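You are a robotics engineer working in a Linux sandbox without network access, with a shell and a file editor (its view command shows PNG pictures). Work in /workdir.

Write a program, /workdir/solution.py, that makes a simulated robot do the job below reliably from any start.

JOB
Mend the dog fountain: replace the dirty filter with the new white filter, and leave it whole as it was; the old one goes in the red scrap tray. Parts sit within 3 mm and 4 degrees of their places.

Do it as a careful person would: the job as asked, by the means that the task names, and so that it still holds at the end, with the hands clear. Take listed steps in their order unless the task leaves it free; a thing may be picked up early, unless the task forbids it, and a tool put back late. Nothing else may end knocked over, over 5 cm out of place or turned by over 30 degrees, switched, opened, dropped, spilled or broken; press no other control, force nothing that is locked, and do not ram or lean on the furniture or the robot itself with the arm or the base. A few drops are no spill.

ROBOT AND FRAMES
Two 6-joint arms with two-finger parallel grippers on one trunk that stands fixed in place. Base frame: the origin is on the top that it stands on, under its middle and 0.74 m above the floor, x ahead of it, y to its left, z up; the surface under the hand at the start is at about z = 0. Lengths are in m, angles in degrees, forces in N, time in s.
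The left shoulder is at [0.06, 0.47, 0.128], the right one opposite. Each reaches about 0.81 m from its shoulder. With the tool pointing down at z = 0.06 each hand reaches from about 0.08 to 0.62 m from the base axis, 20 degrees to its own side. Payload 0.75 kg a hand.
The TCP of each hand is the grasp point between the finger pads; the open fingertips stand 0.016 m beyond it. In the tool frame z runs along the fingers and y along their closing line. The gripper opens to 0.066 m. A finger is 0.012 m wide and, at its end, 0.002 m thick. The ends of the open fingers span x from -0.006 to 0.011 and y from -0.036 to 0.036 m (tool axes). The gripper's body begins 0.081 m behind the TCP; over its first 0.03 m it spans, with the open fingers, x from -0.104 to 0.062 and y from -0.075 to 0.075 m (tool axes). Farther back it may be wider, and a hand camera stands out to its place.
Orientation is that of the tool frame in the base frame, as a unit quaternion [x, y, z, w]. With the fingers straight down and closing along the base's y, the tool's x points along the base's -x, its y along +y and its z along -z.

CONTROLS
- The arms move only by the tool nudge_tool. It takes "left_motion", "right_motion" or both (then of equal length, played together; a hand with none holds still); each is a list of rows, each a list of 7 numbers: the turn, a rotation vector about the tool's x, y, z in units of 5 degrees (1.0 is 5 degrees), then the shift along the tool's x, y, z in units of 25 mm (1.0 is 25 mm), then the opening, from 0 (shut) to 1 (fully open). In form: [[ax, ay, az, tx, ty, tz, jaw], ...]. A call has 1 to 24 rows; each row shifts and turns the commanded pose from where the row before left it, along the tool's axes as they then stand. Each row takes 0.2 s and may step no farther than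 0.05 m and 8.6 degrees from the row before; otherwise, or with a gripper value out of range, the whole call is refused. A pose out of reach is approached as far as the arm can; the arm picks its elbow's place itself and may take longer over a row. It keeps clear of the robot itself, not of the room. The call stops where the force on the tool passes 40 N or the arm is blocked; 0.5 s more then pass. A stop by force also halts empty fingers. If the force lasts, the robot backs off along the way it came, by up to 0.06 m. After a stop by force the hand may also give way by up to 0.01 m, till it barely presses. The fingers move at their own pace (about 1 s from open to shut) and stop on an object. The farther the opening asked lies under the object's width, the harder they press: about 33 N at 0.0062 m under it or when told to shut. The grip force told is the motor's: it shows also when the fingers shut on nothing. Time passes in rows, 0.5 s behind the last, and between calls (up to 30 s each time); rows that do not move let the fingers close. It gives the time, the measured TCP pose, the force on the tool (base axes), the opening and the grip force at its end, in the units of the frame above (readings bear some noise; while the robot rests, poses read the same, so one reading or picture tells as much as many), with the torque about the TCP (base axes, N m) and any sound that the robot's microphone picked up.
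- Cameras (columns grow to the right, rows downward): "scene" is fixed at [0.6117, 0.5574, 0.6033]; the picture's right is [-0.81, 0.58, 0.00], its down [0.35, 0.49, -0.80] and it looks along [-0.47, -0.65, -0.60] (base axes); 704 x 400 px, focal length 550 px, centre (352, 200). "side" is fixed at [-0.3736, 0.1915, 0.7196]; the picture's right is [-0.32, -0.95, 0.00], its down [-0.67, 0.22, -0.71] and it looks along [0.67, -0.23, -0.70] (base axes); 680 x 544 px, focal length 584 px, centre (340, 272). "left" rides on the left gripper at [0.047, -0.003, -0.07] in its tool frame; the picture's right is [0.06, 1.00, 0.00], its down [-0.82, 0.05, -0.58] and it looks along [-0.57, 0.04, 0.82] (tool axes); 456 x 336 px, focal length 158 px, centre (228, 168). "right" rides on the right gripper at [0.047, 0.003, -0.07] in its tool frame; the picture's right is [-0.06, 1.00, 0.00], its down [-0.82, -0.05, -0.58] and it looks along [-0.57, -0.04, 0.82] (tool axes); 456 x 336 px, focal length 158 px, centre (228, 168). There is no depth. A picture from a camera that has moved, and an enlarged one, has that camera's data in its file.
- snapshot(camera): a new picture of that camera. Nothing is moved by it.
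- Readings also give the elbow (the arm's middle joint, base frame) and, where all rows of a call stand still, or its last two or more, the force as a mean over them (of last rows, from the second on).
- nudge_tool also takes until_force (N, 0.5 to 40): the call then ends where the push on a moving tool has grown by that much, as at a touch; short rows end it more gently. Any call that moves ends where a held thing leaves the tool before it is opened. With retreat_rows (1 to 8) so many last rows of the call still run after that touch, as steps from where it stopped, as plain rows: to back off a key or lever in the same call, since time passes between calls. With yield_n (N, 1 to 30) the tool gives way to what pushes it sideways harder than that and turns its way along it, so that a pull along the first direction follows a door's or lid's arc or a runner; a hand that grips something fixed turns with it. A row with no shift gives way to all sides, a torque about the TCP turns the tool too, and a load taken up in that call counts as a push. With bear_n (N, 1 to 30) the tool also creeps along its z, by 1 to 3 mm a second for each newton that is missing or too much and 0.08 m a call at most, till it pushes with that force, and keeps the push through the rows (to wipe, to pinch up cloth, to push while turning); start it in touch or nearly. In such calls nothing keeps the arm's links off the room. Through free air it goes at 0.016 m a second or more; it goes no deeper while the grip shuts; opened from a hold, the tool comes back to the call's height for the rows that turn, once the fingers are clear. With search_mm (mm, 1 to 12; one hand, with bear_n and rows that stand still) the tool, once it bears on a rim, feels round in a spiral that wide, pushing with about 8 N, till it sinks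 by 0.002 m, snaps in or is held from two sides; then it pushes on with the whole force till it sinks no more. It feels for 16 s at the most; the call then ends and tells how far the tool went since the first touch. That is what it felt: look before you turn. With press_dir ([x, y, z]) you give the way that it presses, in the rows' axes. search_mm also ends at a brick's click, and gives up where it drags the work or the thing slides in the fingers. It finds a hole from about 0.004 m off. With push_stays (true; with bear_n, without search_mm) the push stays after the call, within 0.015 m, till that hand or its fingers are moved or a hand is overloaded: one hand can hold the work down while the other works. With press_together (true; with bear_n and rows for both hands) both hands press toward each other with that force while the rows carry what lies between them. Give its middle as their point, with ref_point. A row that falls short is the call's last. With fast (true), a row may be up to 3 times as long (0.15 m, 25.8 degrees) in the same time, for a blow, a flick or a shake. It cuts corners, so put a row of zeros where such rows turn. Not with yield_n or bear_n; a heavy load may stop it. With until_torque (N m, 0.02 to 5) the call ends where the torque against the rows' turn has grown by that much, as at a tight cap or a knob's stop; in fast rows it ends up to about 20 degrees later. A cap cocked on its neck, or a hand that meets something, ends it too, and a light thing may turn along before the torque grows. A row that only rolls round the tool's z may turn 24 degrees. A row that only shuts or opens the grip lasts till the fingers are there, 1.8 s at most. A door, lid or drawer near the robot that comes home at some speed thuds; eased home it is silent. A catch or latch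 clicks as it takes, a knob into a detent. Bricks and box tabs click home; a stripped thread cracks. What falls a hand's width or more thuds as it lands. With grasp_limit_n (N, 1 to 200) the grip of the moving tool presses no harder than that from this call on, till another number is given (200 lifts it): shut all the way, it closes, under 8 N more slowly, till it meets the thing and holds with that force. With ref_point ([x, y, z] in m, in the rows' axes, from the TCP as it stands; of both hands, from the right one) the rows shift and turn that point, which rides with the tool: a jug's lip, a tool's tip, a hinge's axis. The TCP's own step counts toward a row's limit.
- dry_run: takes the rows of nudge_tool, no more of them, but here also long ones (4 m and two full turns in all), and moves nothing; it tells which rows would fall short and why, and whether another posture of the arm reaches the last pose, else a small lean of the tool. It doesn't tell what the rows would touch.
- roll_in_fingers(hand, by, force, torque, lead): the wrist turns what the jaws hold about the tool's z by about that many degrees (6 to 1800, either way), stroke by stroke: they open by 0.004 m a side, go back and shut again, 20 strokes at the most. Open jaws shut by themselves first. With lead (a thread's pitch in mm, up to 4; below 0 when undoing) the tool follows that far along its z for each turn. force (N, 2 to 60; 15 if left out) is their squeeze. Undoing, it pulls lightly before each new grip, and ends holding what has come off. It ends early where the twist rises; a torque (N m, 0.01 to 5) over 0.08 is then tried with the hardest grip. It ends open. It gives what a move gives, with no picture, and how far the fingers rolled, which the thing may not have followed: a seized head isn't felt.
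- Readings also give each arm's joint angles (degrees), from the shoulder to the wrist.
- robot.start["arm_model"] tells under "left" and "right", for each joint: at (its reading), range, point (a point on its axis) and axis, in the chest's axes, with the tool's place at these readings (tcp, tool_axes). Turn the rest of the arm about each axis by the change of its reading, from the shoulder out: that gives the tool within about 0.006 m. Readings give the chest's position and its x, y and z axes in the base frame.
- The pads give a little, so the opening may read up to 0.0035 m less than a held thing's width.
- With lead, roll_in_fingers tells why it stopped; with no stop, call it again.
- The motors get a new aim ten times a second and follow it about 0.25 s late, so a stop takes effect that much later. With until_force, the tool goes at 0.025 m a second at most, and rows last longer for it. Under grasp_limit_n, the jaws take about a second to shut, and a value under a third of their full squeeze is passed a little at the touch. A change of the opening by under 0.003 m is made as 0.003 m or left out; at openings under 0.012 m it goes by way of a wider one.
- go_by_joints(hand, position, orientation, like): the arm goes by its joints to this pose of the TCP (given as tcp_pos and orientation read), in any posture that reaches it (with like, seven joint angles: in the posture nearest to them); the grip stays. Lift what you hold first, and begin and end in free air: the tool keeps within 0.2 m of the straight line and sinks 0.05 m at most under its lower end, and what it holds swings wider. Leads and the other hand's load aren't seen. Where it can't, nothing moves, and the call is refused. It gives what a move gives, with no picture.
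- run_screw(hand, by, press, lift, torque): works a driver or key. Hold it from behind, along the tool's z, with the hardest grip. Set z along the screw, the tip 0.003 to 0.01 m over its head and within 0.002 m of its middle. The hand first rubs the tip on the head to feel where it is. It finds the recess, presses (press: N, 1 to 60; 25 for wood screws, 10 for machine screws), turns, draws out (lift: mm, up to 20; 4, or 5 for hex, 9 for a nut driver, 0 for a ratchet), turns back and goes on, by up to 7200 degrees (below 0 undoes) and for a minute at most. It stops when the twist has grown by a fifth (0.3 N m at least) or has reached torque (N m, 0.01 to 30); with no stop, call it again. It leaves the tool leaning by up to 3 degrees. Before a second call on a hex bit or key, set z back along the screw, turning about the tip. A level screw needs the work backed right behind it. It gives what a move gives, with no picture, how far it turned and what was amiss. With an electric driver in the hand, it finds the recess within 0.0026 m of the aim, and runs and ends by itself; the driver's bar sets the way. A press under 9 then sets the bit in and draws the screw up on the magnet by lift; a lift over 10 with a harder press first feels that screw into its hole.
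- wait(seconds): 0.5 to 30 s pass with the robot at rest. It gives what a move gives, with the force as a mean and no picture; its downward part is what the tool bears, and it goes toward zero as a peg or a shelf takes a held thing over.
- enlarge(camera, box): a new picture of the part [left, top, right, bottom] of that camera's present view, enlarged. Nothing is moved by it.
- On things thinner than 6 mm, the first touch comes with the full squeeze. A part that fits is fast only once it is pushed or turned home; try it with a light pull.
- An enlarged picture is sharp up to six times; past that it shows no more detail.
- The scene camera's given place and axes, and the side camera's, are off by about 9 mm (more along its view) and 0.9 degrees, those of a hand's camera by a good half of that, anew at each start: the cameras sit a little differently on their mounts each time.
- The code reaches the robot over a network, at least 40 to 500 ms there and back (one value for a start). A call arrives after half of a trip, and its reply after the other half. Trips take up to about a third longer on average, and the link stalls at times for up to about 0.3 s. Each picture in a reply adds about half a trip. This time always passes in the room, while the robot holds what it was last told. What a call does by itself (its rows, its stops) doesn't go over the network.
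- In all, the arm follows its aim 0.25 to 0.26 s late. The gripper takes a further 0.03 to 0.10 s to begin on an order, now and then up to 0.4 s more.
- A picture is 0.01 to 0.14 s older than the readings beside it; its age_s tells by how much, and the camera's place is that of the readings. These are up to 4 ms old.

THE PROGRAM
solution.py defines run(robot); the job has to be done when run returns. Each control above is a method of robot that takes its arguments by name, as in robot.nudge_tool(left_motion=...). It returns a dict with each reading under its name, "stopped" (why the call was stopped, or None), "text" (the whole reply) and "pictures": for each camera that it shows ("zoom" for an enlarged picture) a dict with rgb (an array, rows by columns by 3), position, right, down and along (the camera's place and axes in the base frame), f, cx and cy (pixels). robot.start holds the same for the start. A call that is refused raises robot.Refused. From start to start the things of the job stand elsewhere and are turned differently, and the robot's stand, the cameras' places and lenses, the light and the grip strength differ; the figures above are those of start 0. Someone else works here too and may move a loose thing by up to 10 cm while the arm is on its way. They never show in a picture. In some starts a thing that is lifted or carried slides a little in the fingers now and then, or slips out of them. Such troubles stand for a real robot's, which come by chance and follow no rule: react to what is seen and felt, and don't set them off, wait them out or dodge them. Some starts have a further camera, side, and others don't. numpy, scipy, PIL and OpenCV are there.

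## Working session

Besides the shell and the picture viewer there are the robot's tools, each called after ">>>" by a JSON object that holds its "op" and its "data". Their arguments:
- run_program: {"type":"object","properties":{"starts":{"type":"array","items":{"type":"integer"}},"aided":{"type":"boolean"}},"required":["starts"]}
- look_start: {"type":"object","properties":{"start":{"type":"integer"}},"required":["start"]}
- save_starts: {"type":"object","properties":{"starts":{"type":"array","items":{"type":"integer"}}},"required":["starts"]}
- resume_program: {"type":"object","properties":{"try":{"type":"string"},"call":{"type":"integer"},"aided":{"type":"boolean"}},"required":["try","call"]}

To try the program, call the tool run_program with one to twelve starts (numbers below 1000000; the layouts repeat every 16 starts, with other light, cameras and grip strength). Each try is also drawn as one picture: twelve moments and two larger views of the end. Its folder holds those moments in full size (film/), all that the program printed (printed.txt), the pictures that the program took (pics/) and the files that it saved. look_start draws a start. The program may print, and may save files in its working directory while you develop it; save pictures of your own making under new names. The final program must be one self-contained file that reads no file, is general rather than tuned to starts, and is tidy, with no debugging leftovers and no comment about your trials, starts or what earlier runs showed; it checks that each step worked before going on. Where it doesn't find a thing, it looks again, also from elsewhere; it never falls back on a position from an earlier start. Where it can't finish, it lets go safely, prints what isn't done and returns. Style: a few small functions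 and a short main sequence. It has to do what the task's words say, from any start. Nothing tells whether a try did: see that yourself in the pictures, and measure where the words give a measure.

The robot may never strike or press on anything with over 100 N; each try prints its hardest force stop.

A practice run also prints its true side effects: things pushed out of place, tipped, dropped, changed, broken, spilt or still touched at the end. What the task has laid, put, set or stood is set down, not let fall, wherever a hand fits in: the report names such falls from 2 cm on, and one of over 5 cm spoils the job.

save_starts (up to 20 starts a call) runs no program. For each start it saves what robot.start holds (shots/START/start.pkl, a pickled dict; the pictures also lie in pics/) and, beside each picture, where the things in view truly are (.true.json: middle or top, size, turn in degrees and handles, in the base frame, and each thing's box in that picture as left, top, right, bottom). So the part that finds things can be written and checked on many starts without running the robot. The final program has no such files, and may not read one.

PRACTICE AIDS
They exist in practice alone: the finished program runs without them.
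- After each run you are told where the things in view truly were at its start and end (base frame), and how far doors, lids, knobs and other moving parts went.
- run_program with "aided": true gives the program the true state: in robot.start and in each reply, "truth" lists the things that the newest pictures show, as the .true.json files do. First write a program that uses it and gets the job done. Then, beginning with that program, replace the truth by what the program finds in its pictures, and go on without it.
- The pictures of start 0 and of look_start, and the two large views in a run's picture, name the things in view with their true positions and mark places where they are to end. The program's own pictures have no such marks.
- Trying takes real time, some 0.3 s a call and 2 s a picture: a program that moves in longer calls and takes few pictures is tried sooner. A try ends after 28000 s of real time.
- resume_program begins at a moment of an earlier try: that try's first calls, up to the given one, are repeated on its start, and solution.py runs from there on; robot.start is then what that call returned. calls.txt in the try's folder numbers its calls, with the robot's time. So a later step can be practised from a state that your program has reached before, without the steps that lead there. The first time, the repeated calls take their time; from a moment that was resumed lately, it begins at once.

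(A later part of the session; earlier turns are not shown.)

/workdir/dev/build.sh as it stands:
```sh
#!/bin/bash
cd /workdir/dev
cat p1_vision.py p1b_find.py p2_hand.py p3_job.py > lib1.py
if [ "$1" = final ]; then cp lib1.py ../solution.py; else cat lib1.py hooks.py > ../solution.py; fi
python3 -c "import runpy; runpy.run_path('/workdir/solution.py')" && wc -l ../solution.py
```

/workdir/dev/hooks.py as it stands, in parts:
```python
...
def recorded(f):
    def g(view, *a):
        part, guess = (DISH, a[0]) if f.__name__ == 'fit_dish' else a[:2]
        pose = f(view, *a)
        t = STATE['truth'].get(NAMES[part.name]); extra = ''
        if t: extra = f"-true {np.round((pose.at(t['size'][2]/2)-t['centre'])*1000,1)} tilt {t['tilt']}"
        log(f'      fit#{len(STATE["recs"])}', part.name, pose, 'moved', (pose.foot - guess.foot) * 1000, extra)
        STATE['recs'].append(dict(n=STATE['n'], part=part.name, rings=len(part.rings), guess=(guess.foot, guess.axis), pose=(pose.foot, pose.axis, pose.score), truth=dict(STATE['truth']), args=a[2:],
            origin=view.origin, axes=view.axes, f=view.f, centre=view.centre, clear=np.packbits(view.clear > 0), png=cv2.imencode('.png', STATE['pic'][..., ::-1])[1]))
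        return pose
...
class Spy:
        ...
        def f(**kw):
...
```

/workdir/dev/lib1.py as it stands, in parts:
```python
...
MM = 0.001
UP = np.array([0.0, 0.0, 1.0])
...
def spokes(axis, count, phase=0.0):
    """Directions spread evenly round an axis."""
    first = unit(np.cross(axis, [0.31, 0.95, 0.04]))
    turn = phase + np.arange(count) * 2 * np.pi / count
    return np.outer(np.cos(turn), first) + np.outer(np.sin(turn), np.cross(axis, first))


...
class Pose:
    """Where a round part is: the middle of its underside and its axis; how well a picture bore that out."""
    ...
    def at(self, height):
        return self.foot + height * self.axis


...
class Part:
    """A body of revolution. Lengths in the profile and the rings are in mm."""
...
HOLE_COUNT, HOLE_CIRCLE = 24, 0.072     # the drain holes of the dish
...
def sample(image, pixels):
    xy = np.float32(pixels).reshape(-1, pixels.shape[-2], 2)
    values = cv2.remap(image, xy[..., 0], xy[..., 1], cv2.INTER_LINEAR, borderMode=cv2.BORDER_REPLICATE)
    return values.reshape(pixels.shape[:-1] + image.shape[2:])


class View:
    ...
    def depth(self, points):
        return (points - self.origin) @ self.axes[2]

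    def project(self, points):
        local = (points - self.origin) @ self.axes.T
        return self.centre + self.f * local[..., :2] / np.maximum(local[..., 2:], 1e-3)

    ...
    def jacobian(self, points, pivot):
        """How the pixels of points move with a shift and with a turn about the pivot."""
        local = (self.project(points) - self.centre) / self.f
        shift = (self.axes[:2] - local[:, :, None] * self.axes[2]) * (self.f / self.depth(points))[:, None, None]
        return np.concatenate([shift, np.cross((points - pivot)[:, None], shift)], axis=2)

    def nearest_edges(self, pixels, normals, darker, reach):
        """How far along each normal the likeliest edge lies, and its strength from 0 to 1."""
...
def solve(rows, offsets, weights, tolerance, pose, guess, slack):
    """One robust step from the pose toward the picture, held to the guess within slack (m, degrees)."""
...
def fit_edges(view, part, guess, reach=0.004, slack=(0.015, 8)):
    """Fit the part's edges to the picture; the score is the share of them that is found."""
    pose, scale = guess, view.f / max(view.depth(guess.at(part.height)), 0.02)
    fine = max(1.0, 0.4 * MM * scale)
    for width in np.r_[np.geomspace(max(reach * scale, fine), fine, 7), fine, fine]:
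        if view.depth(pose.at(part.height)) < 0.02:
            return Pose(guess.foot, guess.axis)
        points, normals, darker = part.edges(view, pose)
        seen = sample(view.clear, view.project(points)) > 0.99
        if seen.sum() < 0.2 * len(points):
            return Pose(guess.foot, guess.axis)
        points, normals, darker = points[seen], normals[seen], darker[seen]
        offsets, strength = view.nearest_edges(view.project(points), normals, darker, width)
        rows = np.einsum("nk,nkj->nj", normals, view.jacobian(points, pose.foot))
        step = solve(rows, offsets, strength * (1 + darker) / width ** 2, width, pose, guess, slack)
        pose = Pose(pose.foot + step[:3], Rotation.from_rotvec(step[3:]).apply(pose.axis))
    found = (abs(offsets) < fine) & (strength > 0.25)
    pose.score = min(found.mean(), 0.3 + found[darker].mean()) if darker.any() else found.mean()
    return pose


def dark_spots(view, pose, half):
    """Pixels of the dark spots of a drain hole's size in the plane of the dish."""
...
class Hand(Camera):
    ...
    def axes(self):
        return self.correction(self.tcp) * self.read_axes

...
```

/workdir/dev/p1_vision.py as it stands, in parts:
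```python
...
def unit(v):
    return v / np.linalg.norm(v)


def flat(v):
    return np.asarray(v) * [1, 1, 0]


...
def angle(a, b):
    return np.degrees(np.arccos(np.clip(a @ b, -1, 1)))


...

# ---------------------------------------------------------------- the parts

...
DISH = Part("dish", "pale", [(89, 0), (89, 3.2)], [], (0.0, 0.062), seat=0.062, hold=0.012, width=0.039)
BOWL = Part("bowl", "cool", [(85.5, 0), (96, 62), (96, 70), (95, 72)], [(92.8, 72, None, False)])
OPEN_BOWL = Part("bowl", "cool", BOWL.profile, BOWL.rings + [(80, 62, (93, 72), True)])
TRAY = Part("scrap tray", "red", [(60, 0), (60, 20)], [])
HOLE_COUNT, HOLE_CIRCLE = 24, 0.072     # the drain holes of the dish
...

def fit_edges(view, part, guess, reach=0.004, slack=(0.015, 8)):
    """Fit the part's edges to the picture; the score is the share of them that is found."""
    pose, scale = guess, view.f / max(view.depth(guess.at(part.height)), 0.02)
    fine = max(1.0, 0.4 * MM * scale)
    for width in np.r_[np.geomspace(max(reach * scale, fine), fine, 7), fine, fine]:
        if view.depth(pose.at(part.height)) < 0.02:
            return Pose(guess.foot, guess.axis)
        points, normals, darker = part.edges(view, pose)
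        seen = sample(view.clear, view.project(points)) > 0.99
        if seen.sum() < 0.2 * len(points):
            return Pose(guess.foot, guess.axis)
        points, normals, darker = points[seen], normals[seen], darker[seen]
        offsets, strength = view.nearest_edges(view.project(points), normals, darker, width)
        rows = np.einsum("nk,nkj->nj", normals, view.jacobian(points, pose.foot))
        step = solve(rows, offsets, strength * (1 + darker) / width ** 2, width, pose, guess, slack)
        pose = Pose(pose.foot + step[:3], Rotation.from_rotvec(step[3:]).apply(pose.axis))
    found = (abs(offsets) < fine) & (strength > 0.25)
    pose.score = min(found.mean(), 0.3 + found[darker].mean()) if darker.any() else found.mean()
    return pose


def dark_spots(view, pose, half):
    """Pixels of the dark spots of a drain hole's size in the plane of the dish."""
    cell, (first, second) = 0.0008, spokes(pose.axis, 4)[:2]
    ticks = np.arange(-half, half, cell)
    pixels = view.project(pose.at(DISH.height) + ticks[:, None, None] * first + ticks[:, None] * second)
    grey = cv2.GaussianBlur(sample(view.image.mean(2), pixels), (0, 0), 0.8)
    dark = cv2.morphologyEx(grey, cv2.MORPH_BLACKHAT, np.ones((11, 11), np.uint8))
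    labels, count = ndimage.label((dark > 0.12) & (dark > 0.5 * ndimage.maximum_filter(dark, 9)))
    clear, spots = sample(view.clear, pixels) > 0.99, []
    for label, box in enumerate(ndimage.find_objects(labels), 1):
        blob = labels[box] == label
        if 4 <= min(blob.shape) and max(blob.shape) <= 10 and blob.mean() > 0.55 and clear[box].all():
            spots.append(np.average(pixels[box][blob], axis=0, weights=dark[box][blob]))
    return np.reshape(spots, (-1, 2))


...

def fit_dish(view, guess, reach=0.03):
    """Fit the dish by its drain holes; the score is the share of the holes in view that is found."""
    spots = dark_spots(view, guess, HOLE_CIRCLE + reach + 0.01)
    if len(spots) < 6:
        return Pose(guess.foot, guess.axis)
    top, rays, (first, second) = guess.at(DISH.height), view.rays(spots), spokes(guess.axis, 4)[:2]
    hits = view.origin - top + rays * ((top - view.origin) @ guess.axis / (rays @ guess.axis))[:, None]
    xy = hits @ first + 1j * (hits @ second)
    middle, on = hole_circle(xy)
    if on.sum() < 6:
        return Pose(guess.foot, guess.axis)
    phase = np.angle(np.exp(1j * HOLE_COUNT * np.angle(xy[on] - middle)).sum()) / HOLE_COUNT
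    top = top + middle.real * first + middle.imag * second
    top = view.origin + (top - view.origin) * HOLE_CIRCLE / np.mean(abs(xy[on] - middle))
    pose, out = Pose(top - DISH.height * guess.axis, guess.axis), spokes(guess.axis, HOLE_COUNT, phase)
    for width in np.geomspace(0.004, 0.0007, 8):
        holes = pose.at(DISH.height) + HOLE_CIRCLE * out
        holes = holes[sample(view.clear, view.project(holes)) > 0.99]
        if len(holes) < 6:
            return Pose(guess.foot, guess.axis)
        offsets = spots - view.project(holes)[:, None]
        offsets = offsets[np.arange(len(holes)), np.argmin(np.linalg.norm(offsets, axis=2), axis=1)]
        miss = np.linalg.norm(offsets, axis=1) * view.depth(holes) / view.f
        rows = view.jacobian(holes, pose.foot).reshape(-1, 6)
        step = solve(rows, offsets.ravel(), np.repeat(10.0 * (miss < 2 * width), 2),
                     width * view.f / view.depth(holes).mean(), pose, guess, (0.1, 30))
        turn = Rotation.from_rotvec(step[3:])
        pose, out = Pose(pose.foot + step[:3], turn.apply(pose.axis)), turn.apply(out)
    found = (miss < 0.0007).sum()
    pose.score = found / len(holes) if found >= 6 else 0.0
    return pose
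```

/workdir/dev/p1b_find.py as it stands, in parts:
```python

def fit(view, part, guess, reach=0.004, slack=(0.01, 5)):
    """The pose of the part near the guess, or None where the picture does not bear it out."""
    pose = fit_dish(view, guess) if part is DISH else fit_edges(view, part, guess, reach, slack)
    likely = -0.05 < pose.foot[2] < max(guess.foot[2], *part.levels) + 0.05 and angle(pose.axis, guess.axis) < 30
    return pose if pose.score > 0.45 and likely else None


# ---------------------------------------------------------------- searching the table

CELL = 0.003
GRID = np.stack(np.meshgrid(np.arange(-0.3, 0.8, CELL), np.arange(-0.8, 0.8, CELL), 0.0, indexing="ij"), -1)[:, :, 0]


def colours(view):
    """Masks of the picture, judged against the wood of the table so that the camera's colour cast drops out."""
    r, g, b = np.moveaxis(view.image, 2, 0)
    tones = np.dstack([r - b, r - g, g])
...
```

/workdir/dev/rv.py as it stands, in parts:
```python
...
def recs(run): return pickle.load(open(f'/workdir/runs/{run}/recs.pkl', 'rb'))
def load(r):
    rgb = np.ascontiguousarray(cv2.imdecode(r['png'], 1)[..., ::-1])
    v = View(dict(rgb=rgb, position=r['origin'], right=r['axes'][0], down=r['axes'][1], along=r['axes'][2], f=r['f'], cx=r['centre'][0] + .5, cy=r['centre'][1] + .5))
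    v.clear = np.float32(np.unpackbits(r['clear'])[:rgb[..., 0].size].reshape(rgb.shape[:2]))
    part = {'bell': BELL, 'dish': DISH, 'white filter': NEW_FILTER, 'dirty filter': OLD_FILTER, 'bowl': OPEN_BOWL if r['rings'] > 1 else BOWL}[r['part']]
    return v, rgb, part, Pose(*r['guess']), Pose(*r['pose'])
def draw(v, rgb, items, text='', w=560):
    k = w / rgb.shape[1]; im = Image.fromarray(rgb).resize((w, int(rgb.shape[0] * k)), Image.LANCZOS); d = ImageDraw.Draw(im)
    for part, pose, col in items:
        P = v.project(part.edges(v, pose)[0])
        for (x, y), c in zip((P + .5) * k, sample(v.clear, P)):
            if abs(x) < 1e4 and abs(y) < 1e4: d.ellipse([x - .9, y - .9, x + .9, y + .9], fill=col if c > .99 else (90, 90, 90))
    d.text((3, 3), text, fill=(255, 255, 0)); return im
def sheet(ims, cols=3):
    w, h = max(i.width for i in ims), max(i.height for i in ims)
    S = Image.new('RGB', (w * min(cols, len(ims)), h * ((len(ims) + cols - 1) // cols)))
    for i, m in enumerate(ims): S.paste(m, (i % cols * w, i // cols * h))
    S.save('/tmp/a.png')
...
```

```bash
cd /workdir; grep -E "fit#[0-9]+ (bowl|dish)|< survey" runs/014_start2/log.txt | cut -c1-150 | head -24; cd dev; python3 - <<'EOF'
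from rv import *
R = recs('014_start2')
for i, r in enumerate(R):
    if r['part'] == 'bowl': print(i, r['n'], np.round(r['origin'] * 1000), round(r['f']))
R = recs('010_start0')
print([(i, r['n'], r['rings'], round(r['f']), round(r['pose'][2], 2)) for i, r in enumerate(R) if r['part'] == 'bowl'])
EOF
```

```text
[7 3s]       fit#1 dish [ 258.2 -106.    58.6] ax[1.1 0.1] s0.88 moved [ 3.2 -5.  -3.4] -true [-14.6   7.   -3.4] tilt 0
[9 10s]       fit#2 dish [ 278.3 -122.9   63.1] ax[-3.1  3. ] s1.00 moved [ 20.1 -16.9   4.5] -true [ 4.6 -9.3  1.1] tilt 0
[11 10s]       fit#3 dish [ 284.  -121.1   60.1] ax[-3.1  3. ] s0.96 moved [ 5.7  1.8 -3.1] -true [10.3 -7.5 -2. ] tilt 0
[11 10s] < survey ([ 275.4 -113.    58.7] ax[0. 0.] s0.96, array([-4.5, -4. ,  3. ]), array([ 4.1, -1.1,  0. ]))
[40 58s]       fit#9 dish [ 274.1 -112.5   60. ] ax[0.1 0.1] s1.00 moved [-1.3  0.5  1.3] -true [ 1.1  0.5 -2. ] tilt 0
[43 61s]       fit#10 dish [ 275.3 -112.9   59.6] ax[0.1 0. ] s0.95 moved [ 1.2 -0.4 -0.4] -true [ 2.3  0.1 -2.4] tilt 0
[45 64s]       fit#11 dish [ 275.3 -112.8   60.2] ax[ 0.3 -0.1] s0.71 moved [-0.1  0.   0.5] -true [ 2.3  0.1 -1.8] tilt 0
[48 68s]       fit#12 dish [ 275.7 -113.2   59.3] ax[ 0.3 -0. ] s0.58 moved [ 0.4 -0.4 -0.8] -true [ 2.8 -0.2 -2.7] tilt 0
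[53 75s]       fit#13 dish [  60.  -191.4   95.3] ax[-0.6  7.5] s0.00 moved [-0.6  8.1 -2.1] -true [ 5.8 12.3 -3.8] tilt 8
[53 75s]       fit#14 dish [  60.  -191.4   95.3] ax[-0.6  7.5] s0.00 moved [-0.6  8.1 -2.1] -true [ 5.8 12.3 -3.8] tilt 8
[61 91s]       fit#15 bowl [ 275.  -114.    -3.3] ax[0.3 0.4] s0.78 moved [-0.4 -1.   0.1] -true [ 2.2 -0.8 -3.3] tilt 0
[63 91s]       fit#16 bowl [ 275.  -114.6   -3.5] ax[0.2 0.4] s0.78 moved [-0.  -0.6 -0.3] -true [ 2.1 -1.4 -3.5] tilt 0
[63 91s] < survey ([ 275.6 -113.2   -3.6] ax[0. 0.] s0.78, array([-4.6, -4.1,  3.1]), array([ 4.2, -1.5,  0. ]))
[94 138s]       fit#24 bowl [ 275.2 -112.3   -3.2] ax[0.3 0.3] s0.76 moved [-0.4  0.9  0.4] -true [ 2.4  0.9 -3.2] tilt 0
[96 138s]       fit#25 bowl [ 275.5 -112.2   -3.2] ax[0.1 0.3] s0.76 moved [ 0.3  0.1 -0.1] -true [ 2.6  1.  -3.2] tilt 0
[96 138s] < survey ([ 276.  -111.1   -3.2] ax[0. 0.] s0.76, array([-4.6, -4.1,  3.1]), array([ 4.2, -1.8,  0. ]))
[116 166s]       fit#33 bowl [ 276.1 -112.    -3. ] ax[-0.3 -0.5] s0.66 moved [ 0.2 -1.   0.2] -true [ 2.9  0.6 -3. ] tilt 0
[121 172s]       fit#35 bowl [ 275.9 -111.9   -3.6] ax[-0.6 -1. ] s0.73 moved [-0.2  0.2 -0.6] -true [ 2.5  0.4 -3.6] tilt 0
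[134 198s]       fit#37 bowl [ 275.8 -111.2   -2.4] ax[-0.  -0.2] s0.76 moved [-0.2 -0.1  0.8] -true [ 2.8  1.7 -2.4] tilt 0
[136 198s]       fit#38 bowl [ 275.7 -111.3   -2.5] ax[ 0.2 -0.1] s0.73 moved [-0.1 -0.2 -0. ] -true [ 2.8  1.6 -2.5] tilt 0
[136 198s] < survey ([ 276.3 -111.6   -2.5] ax[0. 0.] s0.73, array([-4.6, -4.1,  3. ]), array([ 4.1, -1.8,  0. ]))
[153 226s]       fit#45 bowl [ 276.  -112.4   -3.3] ax[-0.3 -0.2] s0.67 moved [-0.3 -0.7 -0.8] -true [ 2.7  0.5 -3.3] tilt 0
[158 231s]       fit#47 bowl [ 275.  -113.4   -3.4] ax[-0.5 -0.7] s0.70 moved [-1.  -1.  -0.1] -true [ 1.6 -0.8 -3.4] tilt 0
[169 253s]       fit#49 bowl [ 276.3 -110.9   -2.2] ax[-0.1 -0.4] s0.75 moved [-0.   0.7  0.2] -true [ 3.2  1.8 -2.2] tilt 0
15 61 [ 256. -148.  287.] 304
16 63 [ 257. -148.  287.] 302
24 94 [ 259. -148.  274.] 292
25 96 [ 259. -148.  274.] 291
33 116 [ 256. -145.  174.] 158
35 121 [ 256. -146.  169.] 158
37 134 [ 251. -149.  285.] 304
38 136 [ 251. -149.  285.] 303
45 153 [ 257. -146.  180.] 158
47 158 [ 256. -149.  168.] 158
49 169 [ 256. -149.  288.] 304
50 171 [ 256. -149.  288.] 303
[(13, 68, 2, 266, np.float64(0.78)), (14, 69, 2, 260, np.float64(0.82)), (25, 130, 2, 158, np.float64(0.72)), (27, 136, 2, 158, np.float64(0.73)), (29, 137, 2, 158, np.float64(0.73)), (31, 144, 2, 158, np.float64(0.84)), (33, 147, 2, 158, np.float64(0.78)), (35, 148, 2, 158, np.float64(0.8)), (37, 150, 2, 158, np.float64(0.86)), (39, 152, 2, 158, np.float64(0.81)), (41, 154, 2, 158, np.float64(0.82)), (43, 155, 2, 158, np.float64(0.82)), (45, 157, 2, 158, np.float64(0.7)), (47, 159, 2, 158, np.float64(0.76)), (49, 160, 2, 158, np.float64(0.76)), (51, 162, 2, 158, np.float64(0.75)), (52, 172, 2, 322, np.float64(0.74)), (53, 173, 2, 322, np.float64(0.69)), (59, 201, 2, 158, 0.0), (61, 203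, 1, 158, 0.0), (63, 206, 1, 158, 0.0), (65, 207, 1, 158, 0.0), (67, 210, 1, 158, 0.0), (69, 211, 1, 158, 0.0), (71, 213, 1, 158, 0.0), (73, 214, 1, 158, 0.0), (75, 216, 1, 158, np.float64(0.62)), (77, 217, 1, 158, np.float64(0.62)), (79, 219, 1, 158, np.float64(0.66))]
```

```bash
cd /workdir/dev; cat > b1.py <<'EOF'
from rv import *
from scipy.optimize import least_squares
R2, R0, R1 = recs('014_start2'), recs('010_start0'), recs('014_start1')
print(load(R2[13])[3], load(R1[14])[3])
items = [(R2[i], 1) for i in (15, 16, 24, 37, 49)] + [(R2[i], 0) for i in (33, 35, 45, 47)] + [(R0[i], 0) for i in (13, 14, 25, 31, 41, 45, 51, 52)] + [(R1[i], 0) for i in (16, 17, 25, 26)]
names = ['rim', 'riminner', 'ledge', 'floor', 'pump']
P = np.array([[96, 68], [92.8, 72], [80, 62], [73, 4], [26.5, 40.]])
data = []
for r, cal in items:
    v, rgb, part, g, p = load(r)
    empty = not (abs(np.array(r['truth'].get('dirty filter', {'centre': [9, 9, 9]})['centre'])[2] - .05) < .003)
    data.append([v, rgb, Pose(np.array([.2750, -.1127, -.0022])) if cal else Pose(p.foot), cal, empty and r['f'] > 200])
def ringpts(pose, r, z, n=72):
    out = spokes(pose.axis, n); return pose.at(z * MM) + r * MM * out, out
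for it, reach in enumerate((5, 4, 3, 2, 1.5, 1.2, 1, 1)):
    A, b, w, tags = [], [], [], []
    N = 6 * len(data) + 10
    for k, (v, rgb, pose, cal, pump) in enumerate(data):
        for j, (r, z) in enumerate(P):
            if j == 4 and not pump: continue
            X, out = ringpts(pose, r, z); px = v.project(X)
            ok = (sample(v.clear, px) > .99) & (v.depth(X) > .02)
            al = v.project(X + 1e-4 * np.cross(pose.axis, out)) - px; n = al[:, ::-1] * [-1, 1] / np.linalg.norm(al, axis=1, keepdims=True)
            X, out, px, n = X[ok], out[ok], px[ok], n[ok]
            off, st = v.nearest_edges(px, n, np.full(len(px), j == 4), reach)
            J = np.einsum('nk,nkj->nj', n, v.jacobian(X, pose.foot))
            row = np.zeros((len(X), N)); row[:, 6 * k:6 * k + 6] = J
            row[:, -10 + 2 * j] = (J[:, :3] * out).sum(1) * MM; row[:, -9 + 2 * j] = J[:, :3] @ pose.axis * MM
            A.append(row); b.append(off); w.append(st / (1 + (off / reach) ** 2) ** 2); tags += [j] * len(X)
    A, b, w, tags = np.vstack(A), np.concatenate(b), np.concatenate(w), np.array(tags)
    H, g = (A.T * w) @ A, (A.T * w) @ b
    for k, (v, rgb, pose, cal, pump) in enumerate(data):
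        s = np.repeat([1 / (.0003 if cal else .02), 1 / np.radians(.1 if cal else 3)], 3) ** 2
        back = np.r_[np.array([.2750, -.1127, -.0022]) - pose.foot if cal else np.zeros(3), np.cross(pose.axis, UP)]
        H[6 * k:6 * k + 6, 6 * k:6 * k + 6] += np.diag(s); g[6 * k:6 * k + 6] += s * back
    s = np.array([.1, .1, .1, .1, .1, 1e3, .1, .1, .1, 1e3]); H[-10:, -10:] += np.diag(s)
    x = np.linalg.solve(H, g); P = P + x[-10:].reshape(5, 2)
    for k, d in enumerate(data): d[2] = Pose(d[2].foot + x[6 * k:6 * k + 3], Rotation.from_rotvec(x[6 * k + 3:6 * k + 6]).apply(d[2].axis))
print(P, [f"{names[j]} {np.mean(abs(b[tags == j]) < .7):.2f} {np.mean(w[tags == j]):.2f}" for j in range(5)])
for d in data: print(d[2])
ims = []
for k in (3, 6, 10, 15, 18, 20):
    v, rgb, pose = data[k][:3]
    ims.append(draw(v, rgb, [(Part('b', '', [(P[0][0], P[0][1])], [(r, z, None, False) for r, z in P[1:]]), pose, (255, 0, 255))]))
sheet(ims)
EOF
python3 b1.py
```

```text
[  60.6 -199.5   97.4] ax[-1.5 -1.3] s0.00 [ 404.9 -152.1  100.4] ax[ 0.4 -1.7] s0.00
[[96.  69.3]
 [91.5 73.6]
 [79.6 62.2]
 [74.9  0.1]
 [25.6 39.9]] ['rim 0.71 0.51', 'riminner 0.42 0.29', 'ledge 0.78 0.44', 'floor 0.35 0.19', 'pump 0.75 0.50']
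[ 275.1 -113.7   -2.4] ax[ 0.  -0.1] s0.00
[ 275.1 -114.2   -2.4] ax[ 0.  -0.1] s0.00
[ 275.3 -112.3   -2.4] ax[0. 0.] s0.00
[ 275.6 -111.6   -1.8] ax[0.  0.1] s0.00
[ 276.  -111.5   -1.7] ax[0.1 0.1] s0.00
[ 276.9 -112.3   -2.5] ax[-2.8 -0.5] s0.00
[ 276.5 -112.4   -3.3] ax[-2.9 -0.5] s0.00
[ 276.5 -112.9   -3.1] ax[-1.1  0.3] s0.00
[ 275.7 -113.9   -3.1] ax[-2.8  0. ] s0.00
[189.5 -97.9   0.5] ax[3.3 1.6] s0.00
[190.7 -97.9   0.3] ax[0.7 2.4] s0.00
[198.9 -98.4   1.8] ax[-0.5  0.4] s0.00
[198.9 -99.1   0.1] ax[-0.8  1.5] s0.00
[199.3 -99.8   1.3] ax[-0.7  1.9] s0.00
[199.3 -98.6   0.5] ax[-0.8  1.5] s0.00
[199.4 -98.6   0.7] ax[-1.   0.8] s0.00
[ 200.6 -104.2   -0.5] ax[-0.  -0.8] s0.00
[186.4 -77.   -5.1] ax[-0.2  2.4] s0.00
[187.1 -83.7  -7.8] ax[-0.8  2.9] s0.00
[170.  -78.7  -4.7] ax[0.2 1.2] s0.00
[169.3 -78.1  -4.4] ax[0.9 1.4] s0.00
```

View /tmp/a.png

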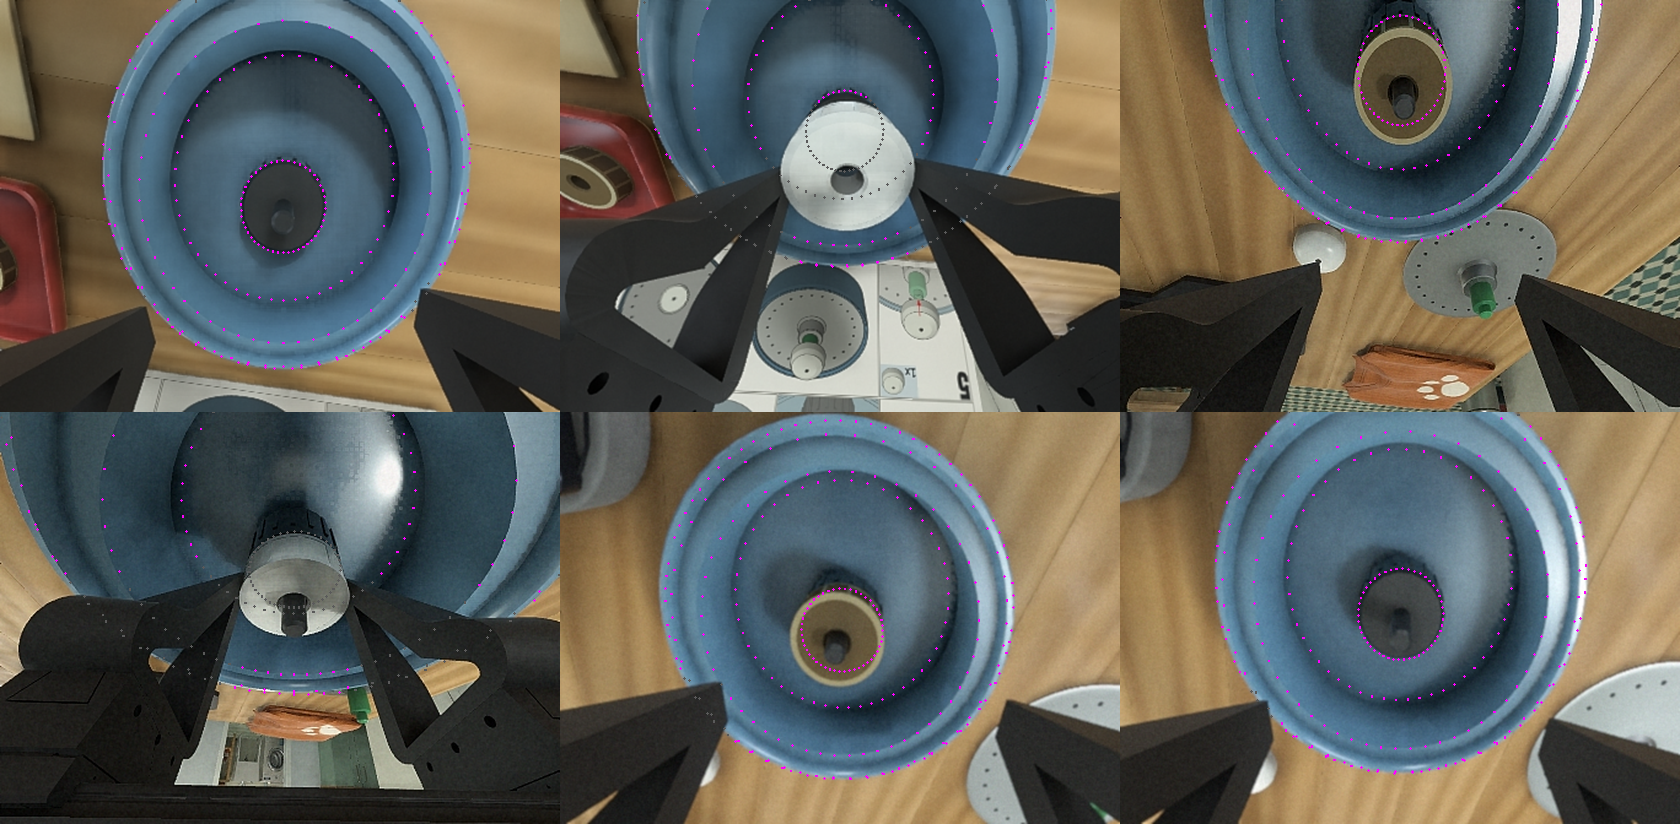

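```bash
cd /workdir/dev; sed -i 's/P = np.array(\[\[96, 68\].*/P = np.array([[96, 69], [91.5, 73], [79.6, 62], [float(sys.argv[1]), float(sys.argv[2])], [25.6, 40.]])/; s/^print(load(R2\[13\]).*//; s/^for d in data: print(d\[2\])/if len(sys.argv) > 3: print(*[d[2] for d in data], sep="\\n")/' b1.py
sed -i "s/^    data.append(/    t = r['truth'].get('white filter')\n    if r['f'] < 200: v.hide(NEW_FILTER.cloud(Pose(p.foot + (t['centre'][2] - .01) * UP)))\n    data.append(/" b1.py
for a in "77 4" "74 10" "79 2" "75 6"; do python3 b1.py $a | tr -d '\n'; echo; done
cat > d1.py <<'EOF'
from rv import *
ims = []
for run, i in (('014_start2', 13), ('014_start1', 14), ('014_start2', 12)):
    v, rgb, part, g, p = load(recs(run)[i])
    sp = dark_spots(v, g, HOLE_CIRCLE + .04); im = draw(v, rgb, [(part, g, (0, 255, 0))], f'{len(sp)} spots'); d = ImageDraw.Draw(im); k = 560 / 456
    for x, y in (sp + .5) * k: d.ellipse([x - 7, y - 7, x + 7, y + 7], outline=(255, 0, 0))
    ims.append(im)
sheet(ims)
EOF
python3 d1.py
```

```text
[[95.6 70.5] [91.7 71.7] [79.6 62.2] [76.4  9.2] [25.6 39.8]] ['rim 0.83 0.58', 'riminner 0.57 0.38', 'ledge 0.89 0.51', 'floor 0.75 0.49', 'pump 0.67 0.46']
[[95.7 70.2] [91.7 71.9] [79.6 62.2] [76.5  8.9] [25.6 39.9]] ['rim 0.78 0.55', 'riminner 0.51 0.34', 'ledge 0.85 0.48', 'floor 0.66 0.44', 'pump 0.65 0.44']
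[[95.6 70.5] [91.7 71.8] [79.6 62.2] [76.4  9.3] [25.6 39.8]] ['rim 0.84 0.58', 'riminner 0.56 0.38', 'ledge 0.89 0.51', 'floor 0.76 0.50', 'pump 0.67 0.47']
[[95.8 70. ] [91.5 72.5] [79.6 62.2] [77.1  5.8] [25.6 39.9]] ['rim 0.75 0.54', 'riminner 0.51 0.33', 'ledge 0.84 0.47', 'floor 0.55 0.36', 'pump 0.65 0.44']
```

View /tmp/a.png

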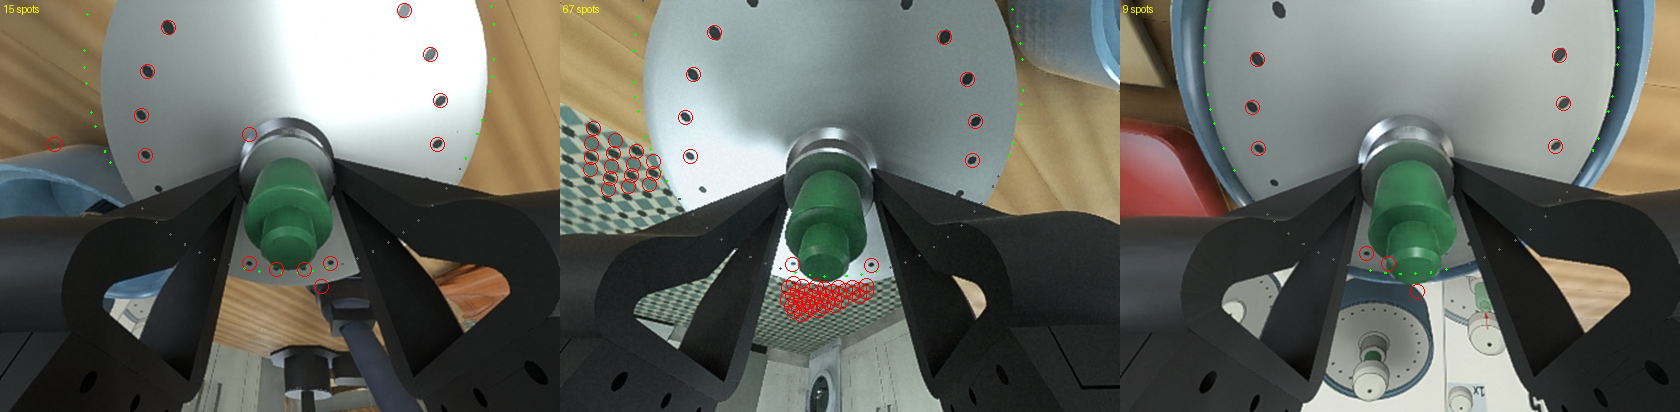

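```bash
cd /workdir/dev; python3 - <<'EOF'
s = open('p1_vision.py').read()
a = s.index('BOWL = Part("bowl"'); b = s.index('TRAY = Part')
s = s[:a] + '''BOWL = Part("bowl", "cool", [(85.5, 0), (95.6, 64), (95.6, 70.5)], [])
OPEN_BOWL = Part("bowl", "cool", BOWL.profile, [(79.6, 62.2, (91.7, 72), False), (76.4, 9.3, (79.6, 62.2), False)])
''' + s[b:]
s = s.replace("clear, spots = sample(view.clear, pixels) > 0.99, []", "clear, spots = (sample(view.clear, pixels) > 0.99) & (np.hypot(ticks[:, None], ticks) < half), []")
s = s.replace("def fit_dish(view, guess, reach=0.03):", "def fit_dish(view, guess, reach):").replace("HOLE_CIRCLE + reach + 0.01)", "HOLE_CIRCLE + 2.5 * reach + 0.006)")
s = s.replace("def fit_edges(view, part, guess, reach=0.004, slack=(0.015, 8)):", "def fit_edges(view, part, guess, reach, slack):")
open('p1_vision.py', 'w').write(s)
s = open('p1b_find.py').read()
s = s.replace("fit_dish(view, guess) if", "fit_dish(view, guess, reach) if")
open('p1b_find.py', 'w').write(s)
EOF
./build.sh; cat > b2.py <<'EOF'
from rv import *
R2, R0, R1 = recs('014_start2'), recs('010_start0'), recs('014_start1')
rng = np.random.default_rng(1)
for R, i in ((R2, 15), (R2, 24), (R2, 37), (R0, 13), (R0, 52), (R1, 16), (R1, 17), (R1, 25), (R1, 31), (R1, 35)):
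    v, rgb, part, g, p = load(R[i])
    ref = max((fit_edges(v, OPEN_BOWL, fit_edges(v, OPEN_BOWL, Pose(p.foot + rng.normal(0, .002, 3), unit(p.axis + rng.normal(0, .04, 3))), .006, (.02, 10)), .003, (.02, 10)) for _ in range(5)), key=lambda q: q.score)
    res = {k: [] for k in 'AB'}
    for _ in range(16):
        turn = Rotation.from_rotvec(rng.normal(0, np.radians(2.5), 3))
        q = Pose(v.origin + turn.apply(ref.foot - v.origin) + rng.normal(0, .004, 3), turn.apply(ref.axis))
        a = fit_edges(v, OPEN_BOWL, q, .012, (.03, 12)); a = fit_edges(v, OPEN_BOWL, a, .008, (.02, 10))
        b = fit_edges(v, BOWL, q, .015, (.03, 3)); b = fit_edges(v, OPEN_BOWL, b, .006, (.02, 10))
        for k, x in zip('AB', (a, b)): res[k].append((angle(x.axis, ref.axis), np.linalg.norm(x.foot - ref.foot) * 1000, x.score))
    print(i, ref, *[f"{k}: good {np.mean((np.array(r)[:, 0] < .7) & (np.array(r)[:, 1] < 1)):.2f} badscores {np.round([x[2] for x in r if x[0] > .7 or x[1] > 1], 2).tolist()}" for k, r in res.items()])
for run, i in (('014_start2', 13), ('014_start1', 14), ('014_start2', 12), ('010_start0', 58), ('010_start0', 9)):
    v, rgb, part, g, p = load(recs(run)[i])
    if part is DISH: print([fit_dish(v, Pose(g.foot, Rotation.from_rotvec(np.radians(k) * v.axes[0]).apply(g.axis)), .004) for k in (0, 7, -7, 14, -14)])
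EOF
python3 b2.py
```

```text
878 ../solution.py
15 [ 275.1 -114.    -2.6] ax[0.  0.1] s0.97 A: good 0.31 badscores [0.34, 0.35, 0.51, 0.39, 0.51, 0.48, 0.47, 0.49, 0.47, 0.32, 0.37] B: good 0.38 badscores [0.28, 0.4, 0.45, 0.52, 0.48, 0.52, 0.52, 0.5, 0.37, 0.34]
24 [ 275.3 -112.1   -2.5] ax[ 0.  -0.2] s0.96 A: good 0.44 badscores [0.26, 0.37, 0.34, 0.35, 0.48, 0.52, 0.49, 0.58, 0.43] B: good 0.56 badscores [0.38, 0.27, 0.32, 0.48, 0.48, 0.45, 0.51]
37 [ 275.8 -111.    -1.8] ax[-0.2 -0.6] s0.95 A: good 0.19 badscores [0.35, 0.49, 0.35, 0.36, 0.33, 0.47, 0.38, 0.49, 0.4, 0.5, 0.5, 0.39, 0.4] B: good 0.38 badscores [0.56, 0.47, 0.5, 0.46, 0.57, 0.53, 0.55, 0.52, 0.49, 0.3]
13 [190.4 -97.1   0.8] ax[ 2.1 -0.3] s0.94 A: good 0.50 badscores [0.72, 0.55, 0.37, 0.44, 0.49, 0.48, 0.56, 0.44] B: good 0.56 badscores [0.66, 0.56, 0.42, 0.56, 0.48, 0.43, 0.47]
52 [ 200.6 -104.9   -0.1] ax[-0.1  0.1] s0.98 A: good 0.19 badscores [0.3, 0.34, 0.31, 0.52, 0.35, 0.33, 0.58, 0.38, 0.37, 0.59, 0.33, 0.53, 0.6] B: good 0.31 badscores [0.46, 0.56, 0.5, 0.38, 0.33, 0.54, 0.41, 0.34, 0.6, 0.49, 0.45]
16 [187.2 -73.8  -2. ] ax[-4.1  0.7] s0.82 A: good 0.12 badscores [0.37, 0.48, 0.43, 0.47, 0.33, 0.61, 0.59, 0.27, 0.32, 0.62, 0.41, 0.33, 0.45, 0.61] B: good 0.19 badscores [0.4, 0.49, 0.41, 0.31, 0.46, 0.41, 0.29, 0.36, 0.62, 0.35, 0.51, 0.47, 0.47]
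17 [187.3 -79.8  -4.3] ax[-4.1  0.6] s0.87 A: good 0.25 badscores [0.39, 0.44, 0.37, 0.63, 0.63, 0.64, 0.44, 0.48, 0.39, 0.33, 0.37, 0.43] B: good 0.38 badscores [0.4, 0.41, 0.57, 0.55, 0.51, 0.47, 0.41, 0.44, 0.31, 0.56]
25 [170.  -77.9  -3.8] ax[0.1 0. ] s0.84 A: good 0.12 badscores [0.4, 0.38, 0.41, 0.65, 0.57, 0.47, 0.54, 0.54, 0.29, 0.35, 0.46, 0.46, 0.25, 0.36] B: good 0.12 badscores [0.39, 0.34, 0.42, 0.66, 0.64, 0.5, 0.64, 0.48, 0.52, 0.4, 0.38, 0.42, 0.38, 0.38]
31 [187.2 -77.3  -3.9] ax[-5.  -3.4] s0.64 A: good 0.19 badscores [0.4, 0.6, 0.42, 0.38, 0.47, 0.69, 0.34, 0.58, 0.88, 0.31, 0.36, 0.88, 0.88] B: good 0.12 badscores [0.39, 0.43, 0.38, 0.41, 0.55, 0.34, 0.88, 0.48, 0.39, 0.88, 0.88, 0.43, 0.88, 0.88]
35 [188.8 -83.   -3.1] ax[-4.4  1.3] s0.89 A: good 0.31 badscores [0.4, 0.34, 0.31, 0.5, 0.42, 0.64, 0.65, 0.56, 0.32, 0.56, 0.29] B: good 0.38 badscores [0.36, 0.36, 0.3, 0.48, 0.45, 0.57, 0.64, 0.59, 0.55, 0.43]
[[  60.  -191.4   95.3] ax[-0.6  7.5] s0.00, [  60.1 -191.4   94.9] ax[-0.2  8. ] s0.00, [  60.2 -197.6   97.5] ax[-0.1 -8. ] s0.92, [  58.6 -192.4   93. ] ax[-3.7 10.8] s0.00, [  59.5 -206.1   95.4] ax[ -1.1 -19.3] s0.00]
[[ 407.  -147.5   92. ] ax[11.  12.9] s0.00, [ 406.  -151.2  100.6] ax[-3.1 -5.1] s0.67, [ 406.  -151.1  100.4] ax[-2.9 -4.8] s0.75, [ 404.9 -152.1  100.4] ax[11.   6.7] s0.00, [ 405.6 -151.8  108.4] ax[-8.9 -9.8] s0.00]
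[[ 275.7 -113.2   59.3] ax[ 0.3 -0. ] s0.58, [ 278.3 -109.8   54.9] ax[ 9.3 13.7] s0.00, [ 270.9 -120.    58.7] ax[ -6.5 -10.1] s0.55, [ 284.2 -105.2   72.4] ax[-8.3  5.7] s0.00, [ 266.8 -127.6   56.1] ax[-11.1 -18.6] s0.00]
[[ 276.9 -190.6   96.4] ax[-1.5 -0.2] s0.83, [ 276.9 -190.6   96.4] ax[-1.5 -0.3] s0.75, [ 270.9 -196.    96. ] ax[-11.3  -9.5] s0.55, [ 282.8 -178.9  121. ] ax[  8.5 -20.2] s0.00, [ 270.9 -195.9   96. ] ax[-11.3  -9.6] s0.55]
[[ 201.1 -102.1   61.2] ax[ 0.  -0.2] s0.95, [ 201.1 -102.1   61.2] ax[-0.  -0.1] s0.91, [ 201.2 -102.1   61.2] ax[ 0.1 -0.2] s0.91, [ 201.1 -102.1   61.2] ax[ 0.1 -0.3] s0.77, [ 197.3 -109.5   59.7] ax[ -8.5 -16.7] s0.36]
```

```bash
cd /workdir/dev; python3 - <<'EOF'
s = open('p1_vision.py').read()
s = s.replace('''def fit_edges(view, part, guess, reach, slack):
    """Fit the part's edges to the picture; the score is the share of them that is found."""
    pose, scale = guess, view.f''', '''def fit_edges(view, part, pose, guess, reach, slack):
    """Fit the part's edges to the picture; the score is the share of them that is found."""
    scale = view.f''')
s = s.replace('''        holes = pose.at(DISH.height) + HOLE_CIRCLE * out
        holes = holes[sample(view.clear, view.project(holes)) > 0.99]
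''', '''        holes = pose.at(DISH.height) + HOLE_CIRCLE * out
        holes = holes[sample(view.clear, view.project(holes)) > 0.99]
''')
s = s.replace('''    found = (miss < 0.0007).sum()
    pose.score = found / len(holes) if found >= 6 else 0.0
''', '''    found = miss < 0.0007
    behind_spout = flat(holes - pose.foot) @ unit(flat(pose.foot - view.origin)) > 0.85 * HOLE_CIRCLE
    pose.score = found.sum() / (found | ~behind_spout).sum() if found.sum() >= 6 else 0.0
''')
open('p1_vision.py', 'w').write(s)
s = open('p1b_find.py').read()
a = s.index('def fit('); b = s.index('# ------')
s = s[:a] + '''def fit(view, part, guess, reach=0.004, slack=(0.01, 5)):
    """The best of fits from several starts near the guess, or None where the picture does not bear the part out."""
    random, best, start = np.random.default_rng(0), Pose(guess.foot, guess.axis), guess
    for _ in range(24):
        pose = fit_dish(view, start, reach) if part is DISH else fit_edges(view, part, start, guess, reach, slack)
        likely = -0.05 < pose.foot[2] < max(guess.foot[2], *part.levels) + 0.05 and angle(pose.axis, guess.axis) < 4 * slack[1]
        if likely and pose.score > best.score:
            best = pose
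        if best.score > 0.82:
            break
        middle = best if best.score > 0.3 and random.random() < 0.6 else guess
        start = Pose(middle.foot + random.normal(0, 0.6 * reach, 3), unit(guess.axis + random.normal(0, np.radians(slack[1]) / 2, 3)))
    return best if best.score > 0.55 else None


''' + s[b:]
open('p1b_find.py', 'w').write(s)
s = open('hooks.py').read()
s = s.replace('''    def g(view, *a):
        part, guess = (DISH, a[0]) if f.__name__ == 'fit_dish' else a[:2]
        pose = f(view, *a)
''', '''    def g(view, part, guess, *a, **k):
        result = f(view, part, guess, *a, **k); pose = result or Pose(guess.foot, guess.axis)
''').replace("args=a[2:],", "args=(a, k),").replace("        return pose\n    return g\nfit_dish, fit_edges = recorded(fit_dish), recorded(fit_edges)", "        return result\n    return g\nfit = recorded(fit)")
open('hooks.py', 'w').write(s)
EOF
./build.sh; cat > b2.py <<'EOF'
from rv import *
import time
R2, R0, R1 = recs('014_start2'), recs('010_start0'), recs('014_start1')
rng = np.random.default_rng(1)
for R, i in ((R2, 15), (R2, 37), (R0, 13), (R0, 52), (R1, 16), (R1, 25), (R1, 31), (R1, 35), (R1, 18), (R1, 29), (R2, 28), (R1, 5), (R1, 3)):
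    v, rgb, part, g, p = load(R[i])
    ref = max(filter(None, (fit(v, part, Pose(p.foot + rng.normal(0, .002, 3), unit(p.axis + rng.normal(0, .04, 3))), .006, (.02, 10)) for _ in range(4))), key=lambda q: q.score)
    res = []; t = time.time()
    for _ in range(12):
        turn = Rotation.from_rotvec(rng.normal(0, np.radians(2.5 if part.radius > .05 else 1.2), 3))
        q = Pose(v.origin + turn.apply(ref.foot - v.origin) + rng.normal(0, .004, 3), turn.apply(ref.axis))
        x = fit(v, part, q, .012, (.03, 12)) or q
        res.append((angle(x.axis, ref.axis), np.linalg.norm(x.foot - ref.foot) * 1000, x.score))
    print(i, part.name, ref, f"{(time.time() - t) / 12:.2f}s bad", [np.round(x, 2).tolist() for x in res if x[0] > 1.5 or x[1] > 1.5])
for run, i in (('014_start2', 13), ('014_start1', 14), ('014_start2', 12), ('010_start0', 58), ('010_start0', 9)):
    v, rgb, part, g, p = load(recs(run)[i])
    t = time.time(); print(fit(v, DISH, g, .004, (.008, 10)), time.time() - t)
EOF
python3 b2.py
```

```text
886 ../solution.py
15 bowl [ 275.1 -114.    -2.6] ax[-0.   0.1] s0.97 0.11s bad [[8.26, 40.44, 0.0], [5.98, 37.61, 0.0]]
37 bowl [ 275.8 -111.    -1.8] ax[-0.2 -0.6] s0.95 0.08s bad []
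13 bowl [190.4 -97.2   0.8] ax[ 2.2 -0.4] s0.95 0.02s bad []
52 bowl [ 200.6 -104.9   -0.1] ax[-0.1  0.1] s0.98 0.09s bad [[5.43, 32.54, 0.0]]
16 bowl [187.2 -73.8  -2. ] ax[-4.1  0.7] s0.82 0.10s bad []
25 bowl [170.  -77.9  -3.7] ax[0.1 0.1] s0.84 0.18s bad [[3.37, 0.55, 0.65], [3.35, 0.51, 0.65], [4.81, 20.57, 0.0]]
31 bowl [187.1 -77.7  -4.1] ax[-4.1 -0.1] s0.88 0.12s bad [[4.38, 29.61, 0.0]]
35 bowl [188.8 -83.   -3.1] ax[-4.4  1.3] s0.89 0.12s bad [[10.24, 53.32, 0.0], [7.85, 33.68, 0.0]]
18 dirty filter [171.5 -77.1  37.6] ax[ 0.3 -0.6] s0.87 0.02s bad []
29 white filter [195.3 206.1   9.1] ax[-4.3 -1.2] s0.97 0.02s bad []
28 white filter [ 337.6 -354.4    8. ] ax[-10.3 -12.5] s1.00 0.01s bad []
5 bell [184.4 -72.  115.5] ax[0.4 0.5] s0.94 0.01s bad []
3 dish [194.2 -80.2  61.1] ax[-2.5  2.9] s1.00 0.01s bad []
[  60.1 -197.6   97.6] ax[-0.3 -8.1] s1.00 0.020281553268432617
[ 406.  -151.1  100.5] ax[-3.  -4.8] s1.00 0.0214841365814209
[ 275.7 -113.2   59.3] ax[0.3 0. ] s0.88 0.020040035247802734
[ 276.9 -190.6   96.4] ax[-1.5 -0.2] s1.00 0.012013435363769531
[ 201.1 -102.1   61.2] ax[ 0.  -0.2] s0.95 0.010666847229003906
```

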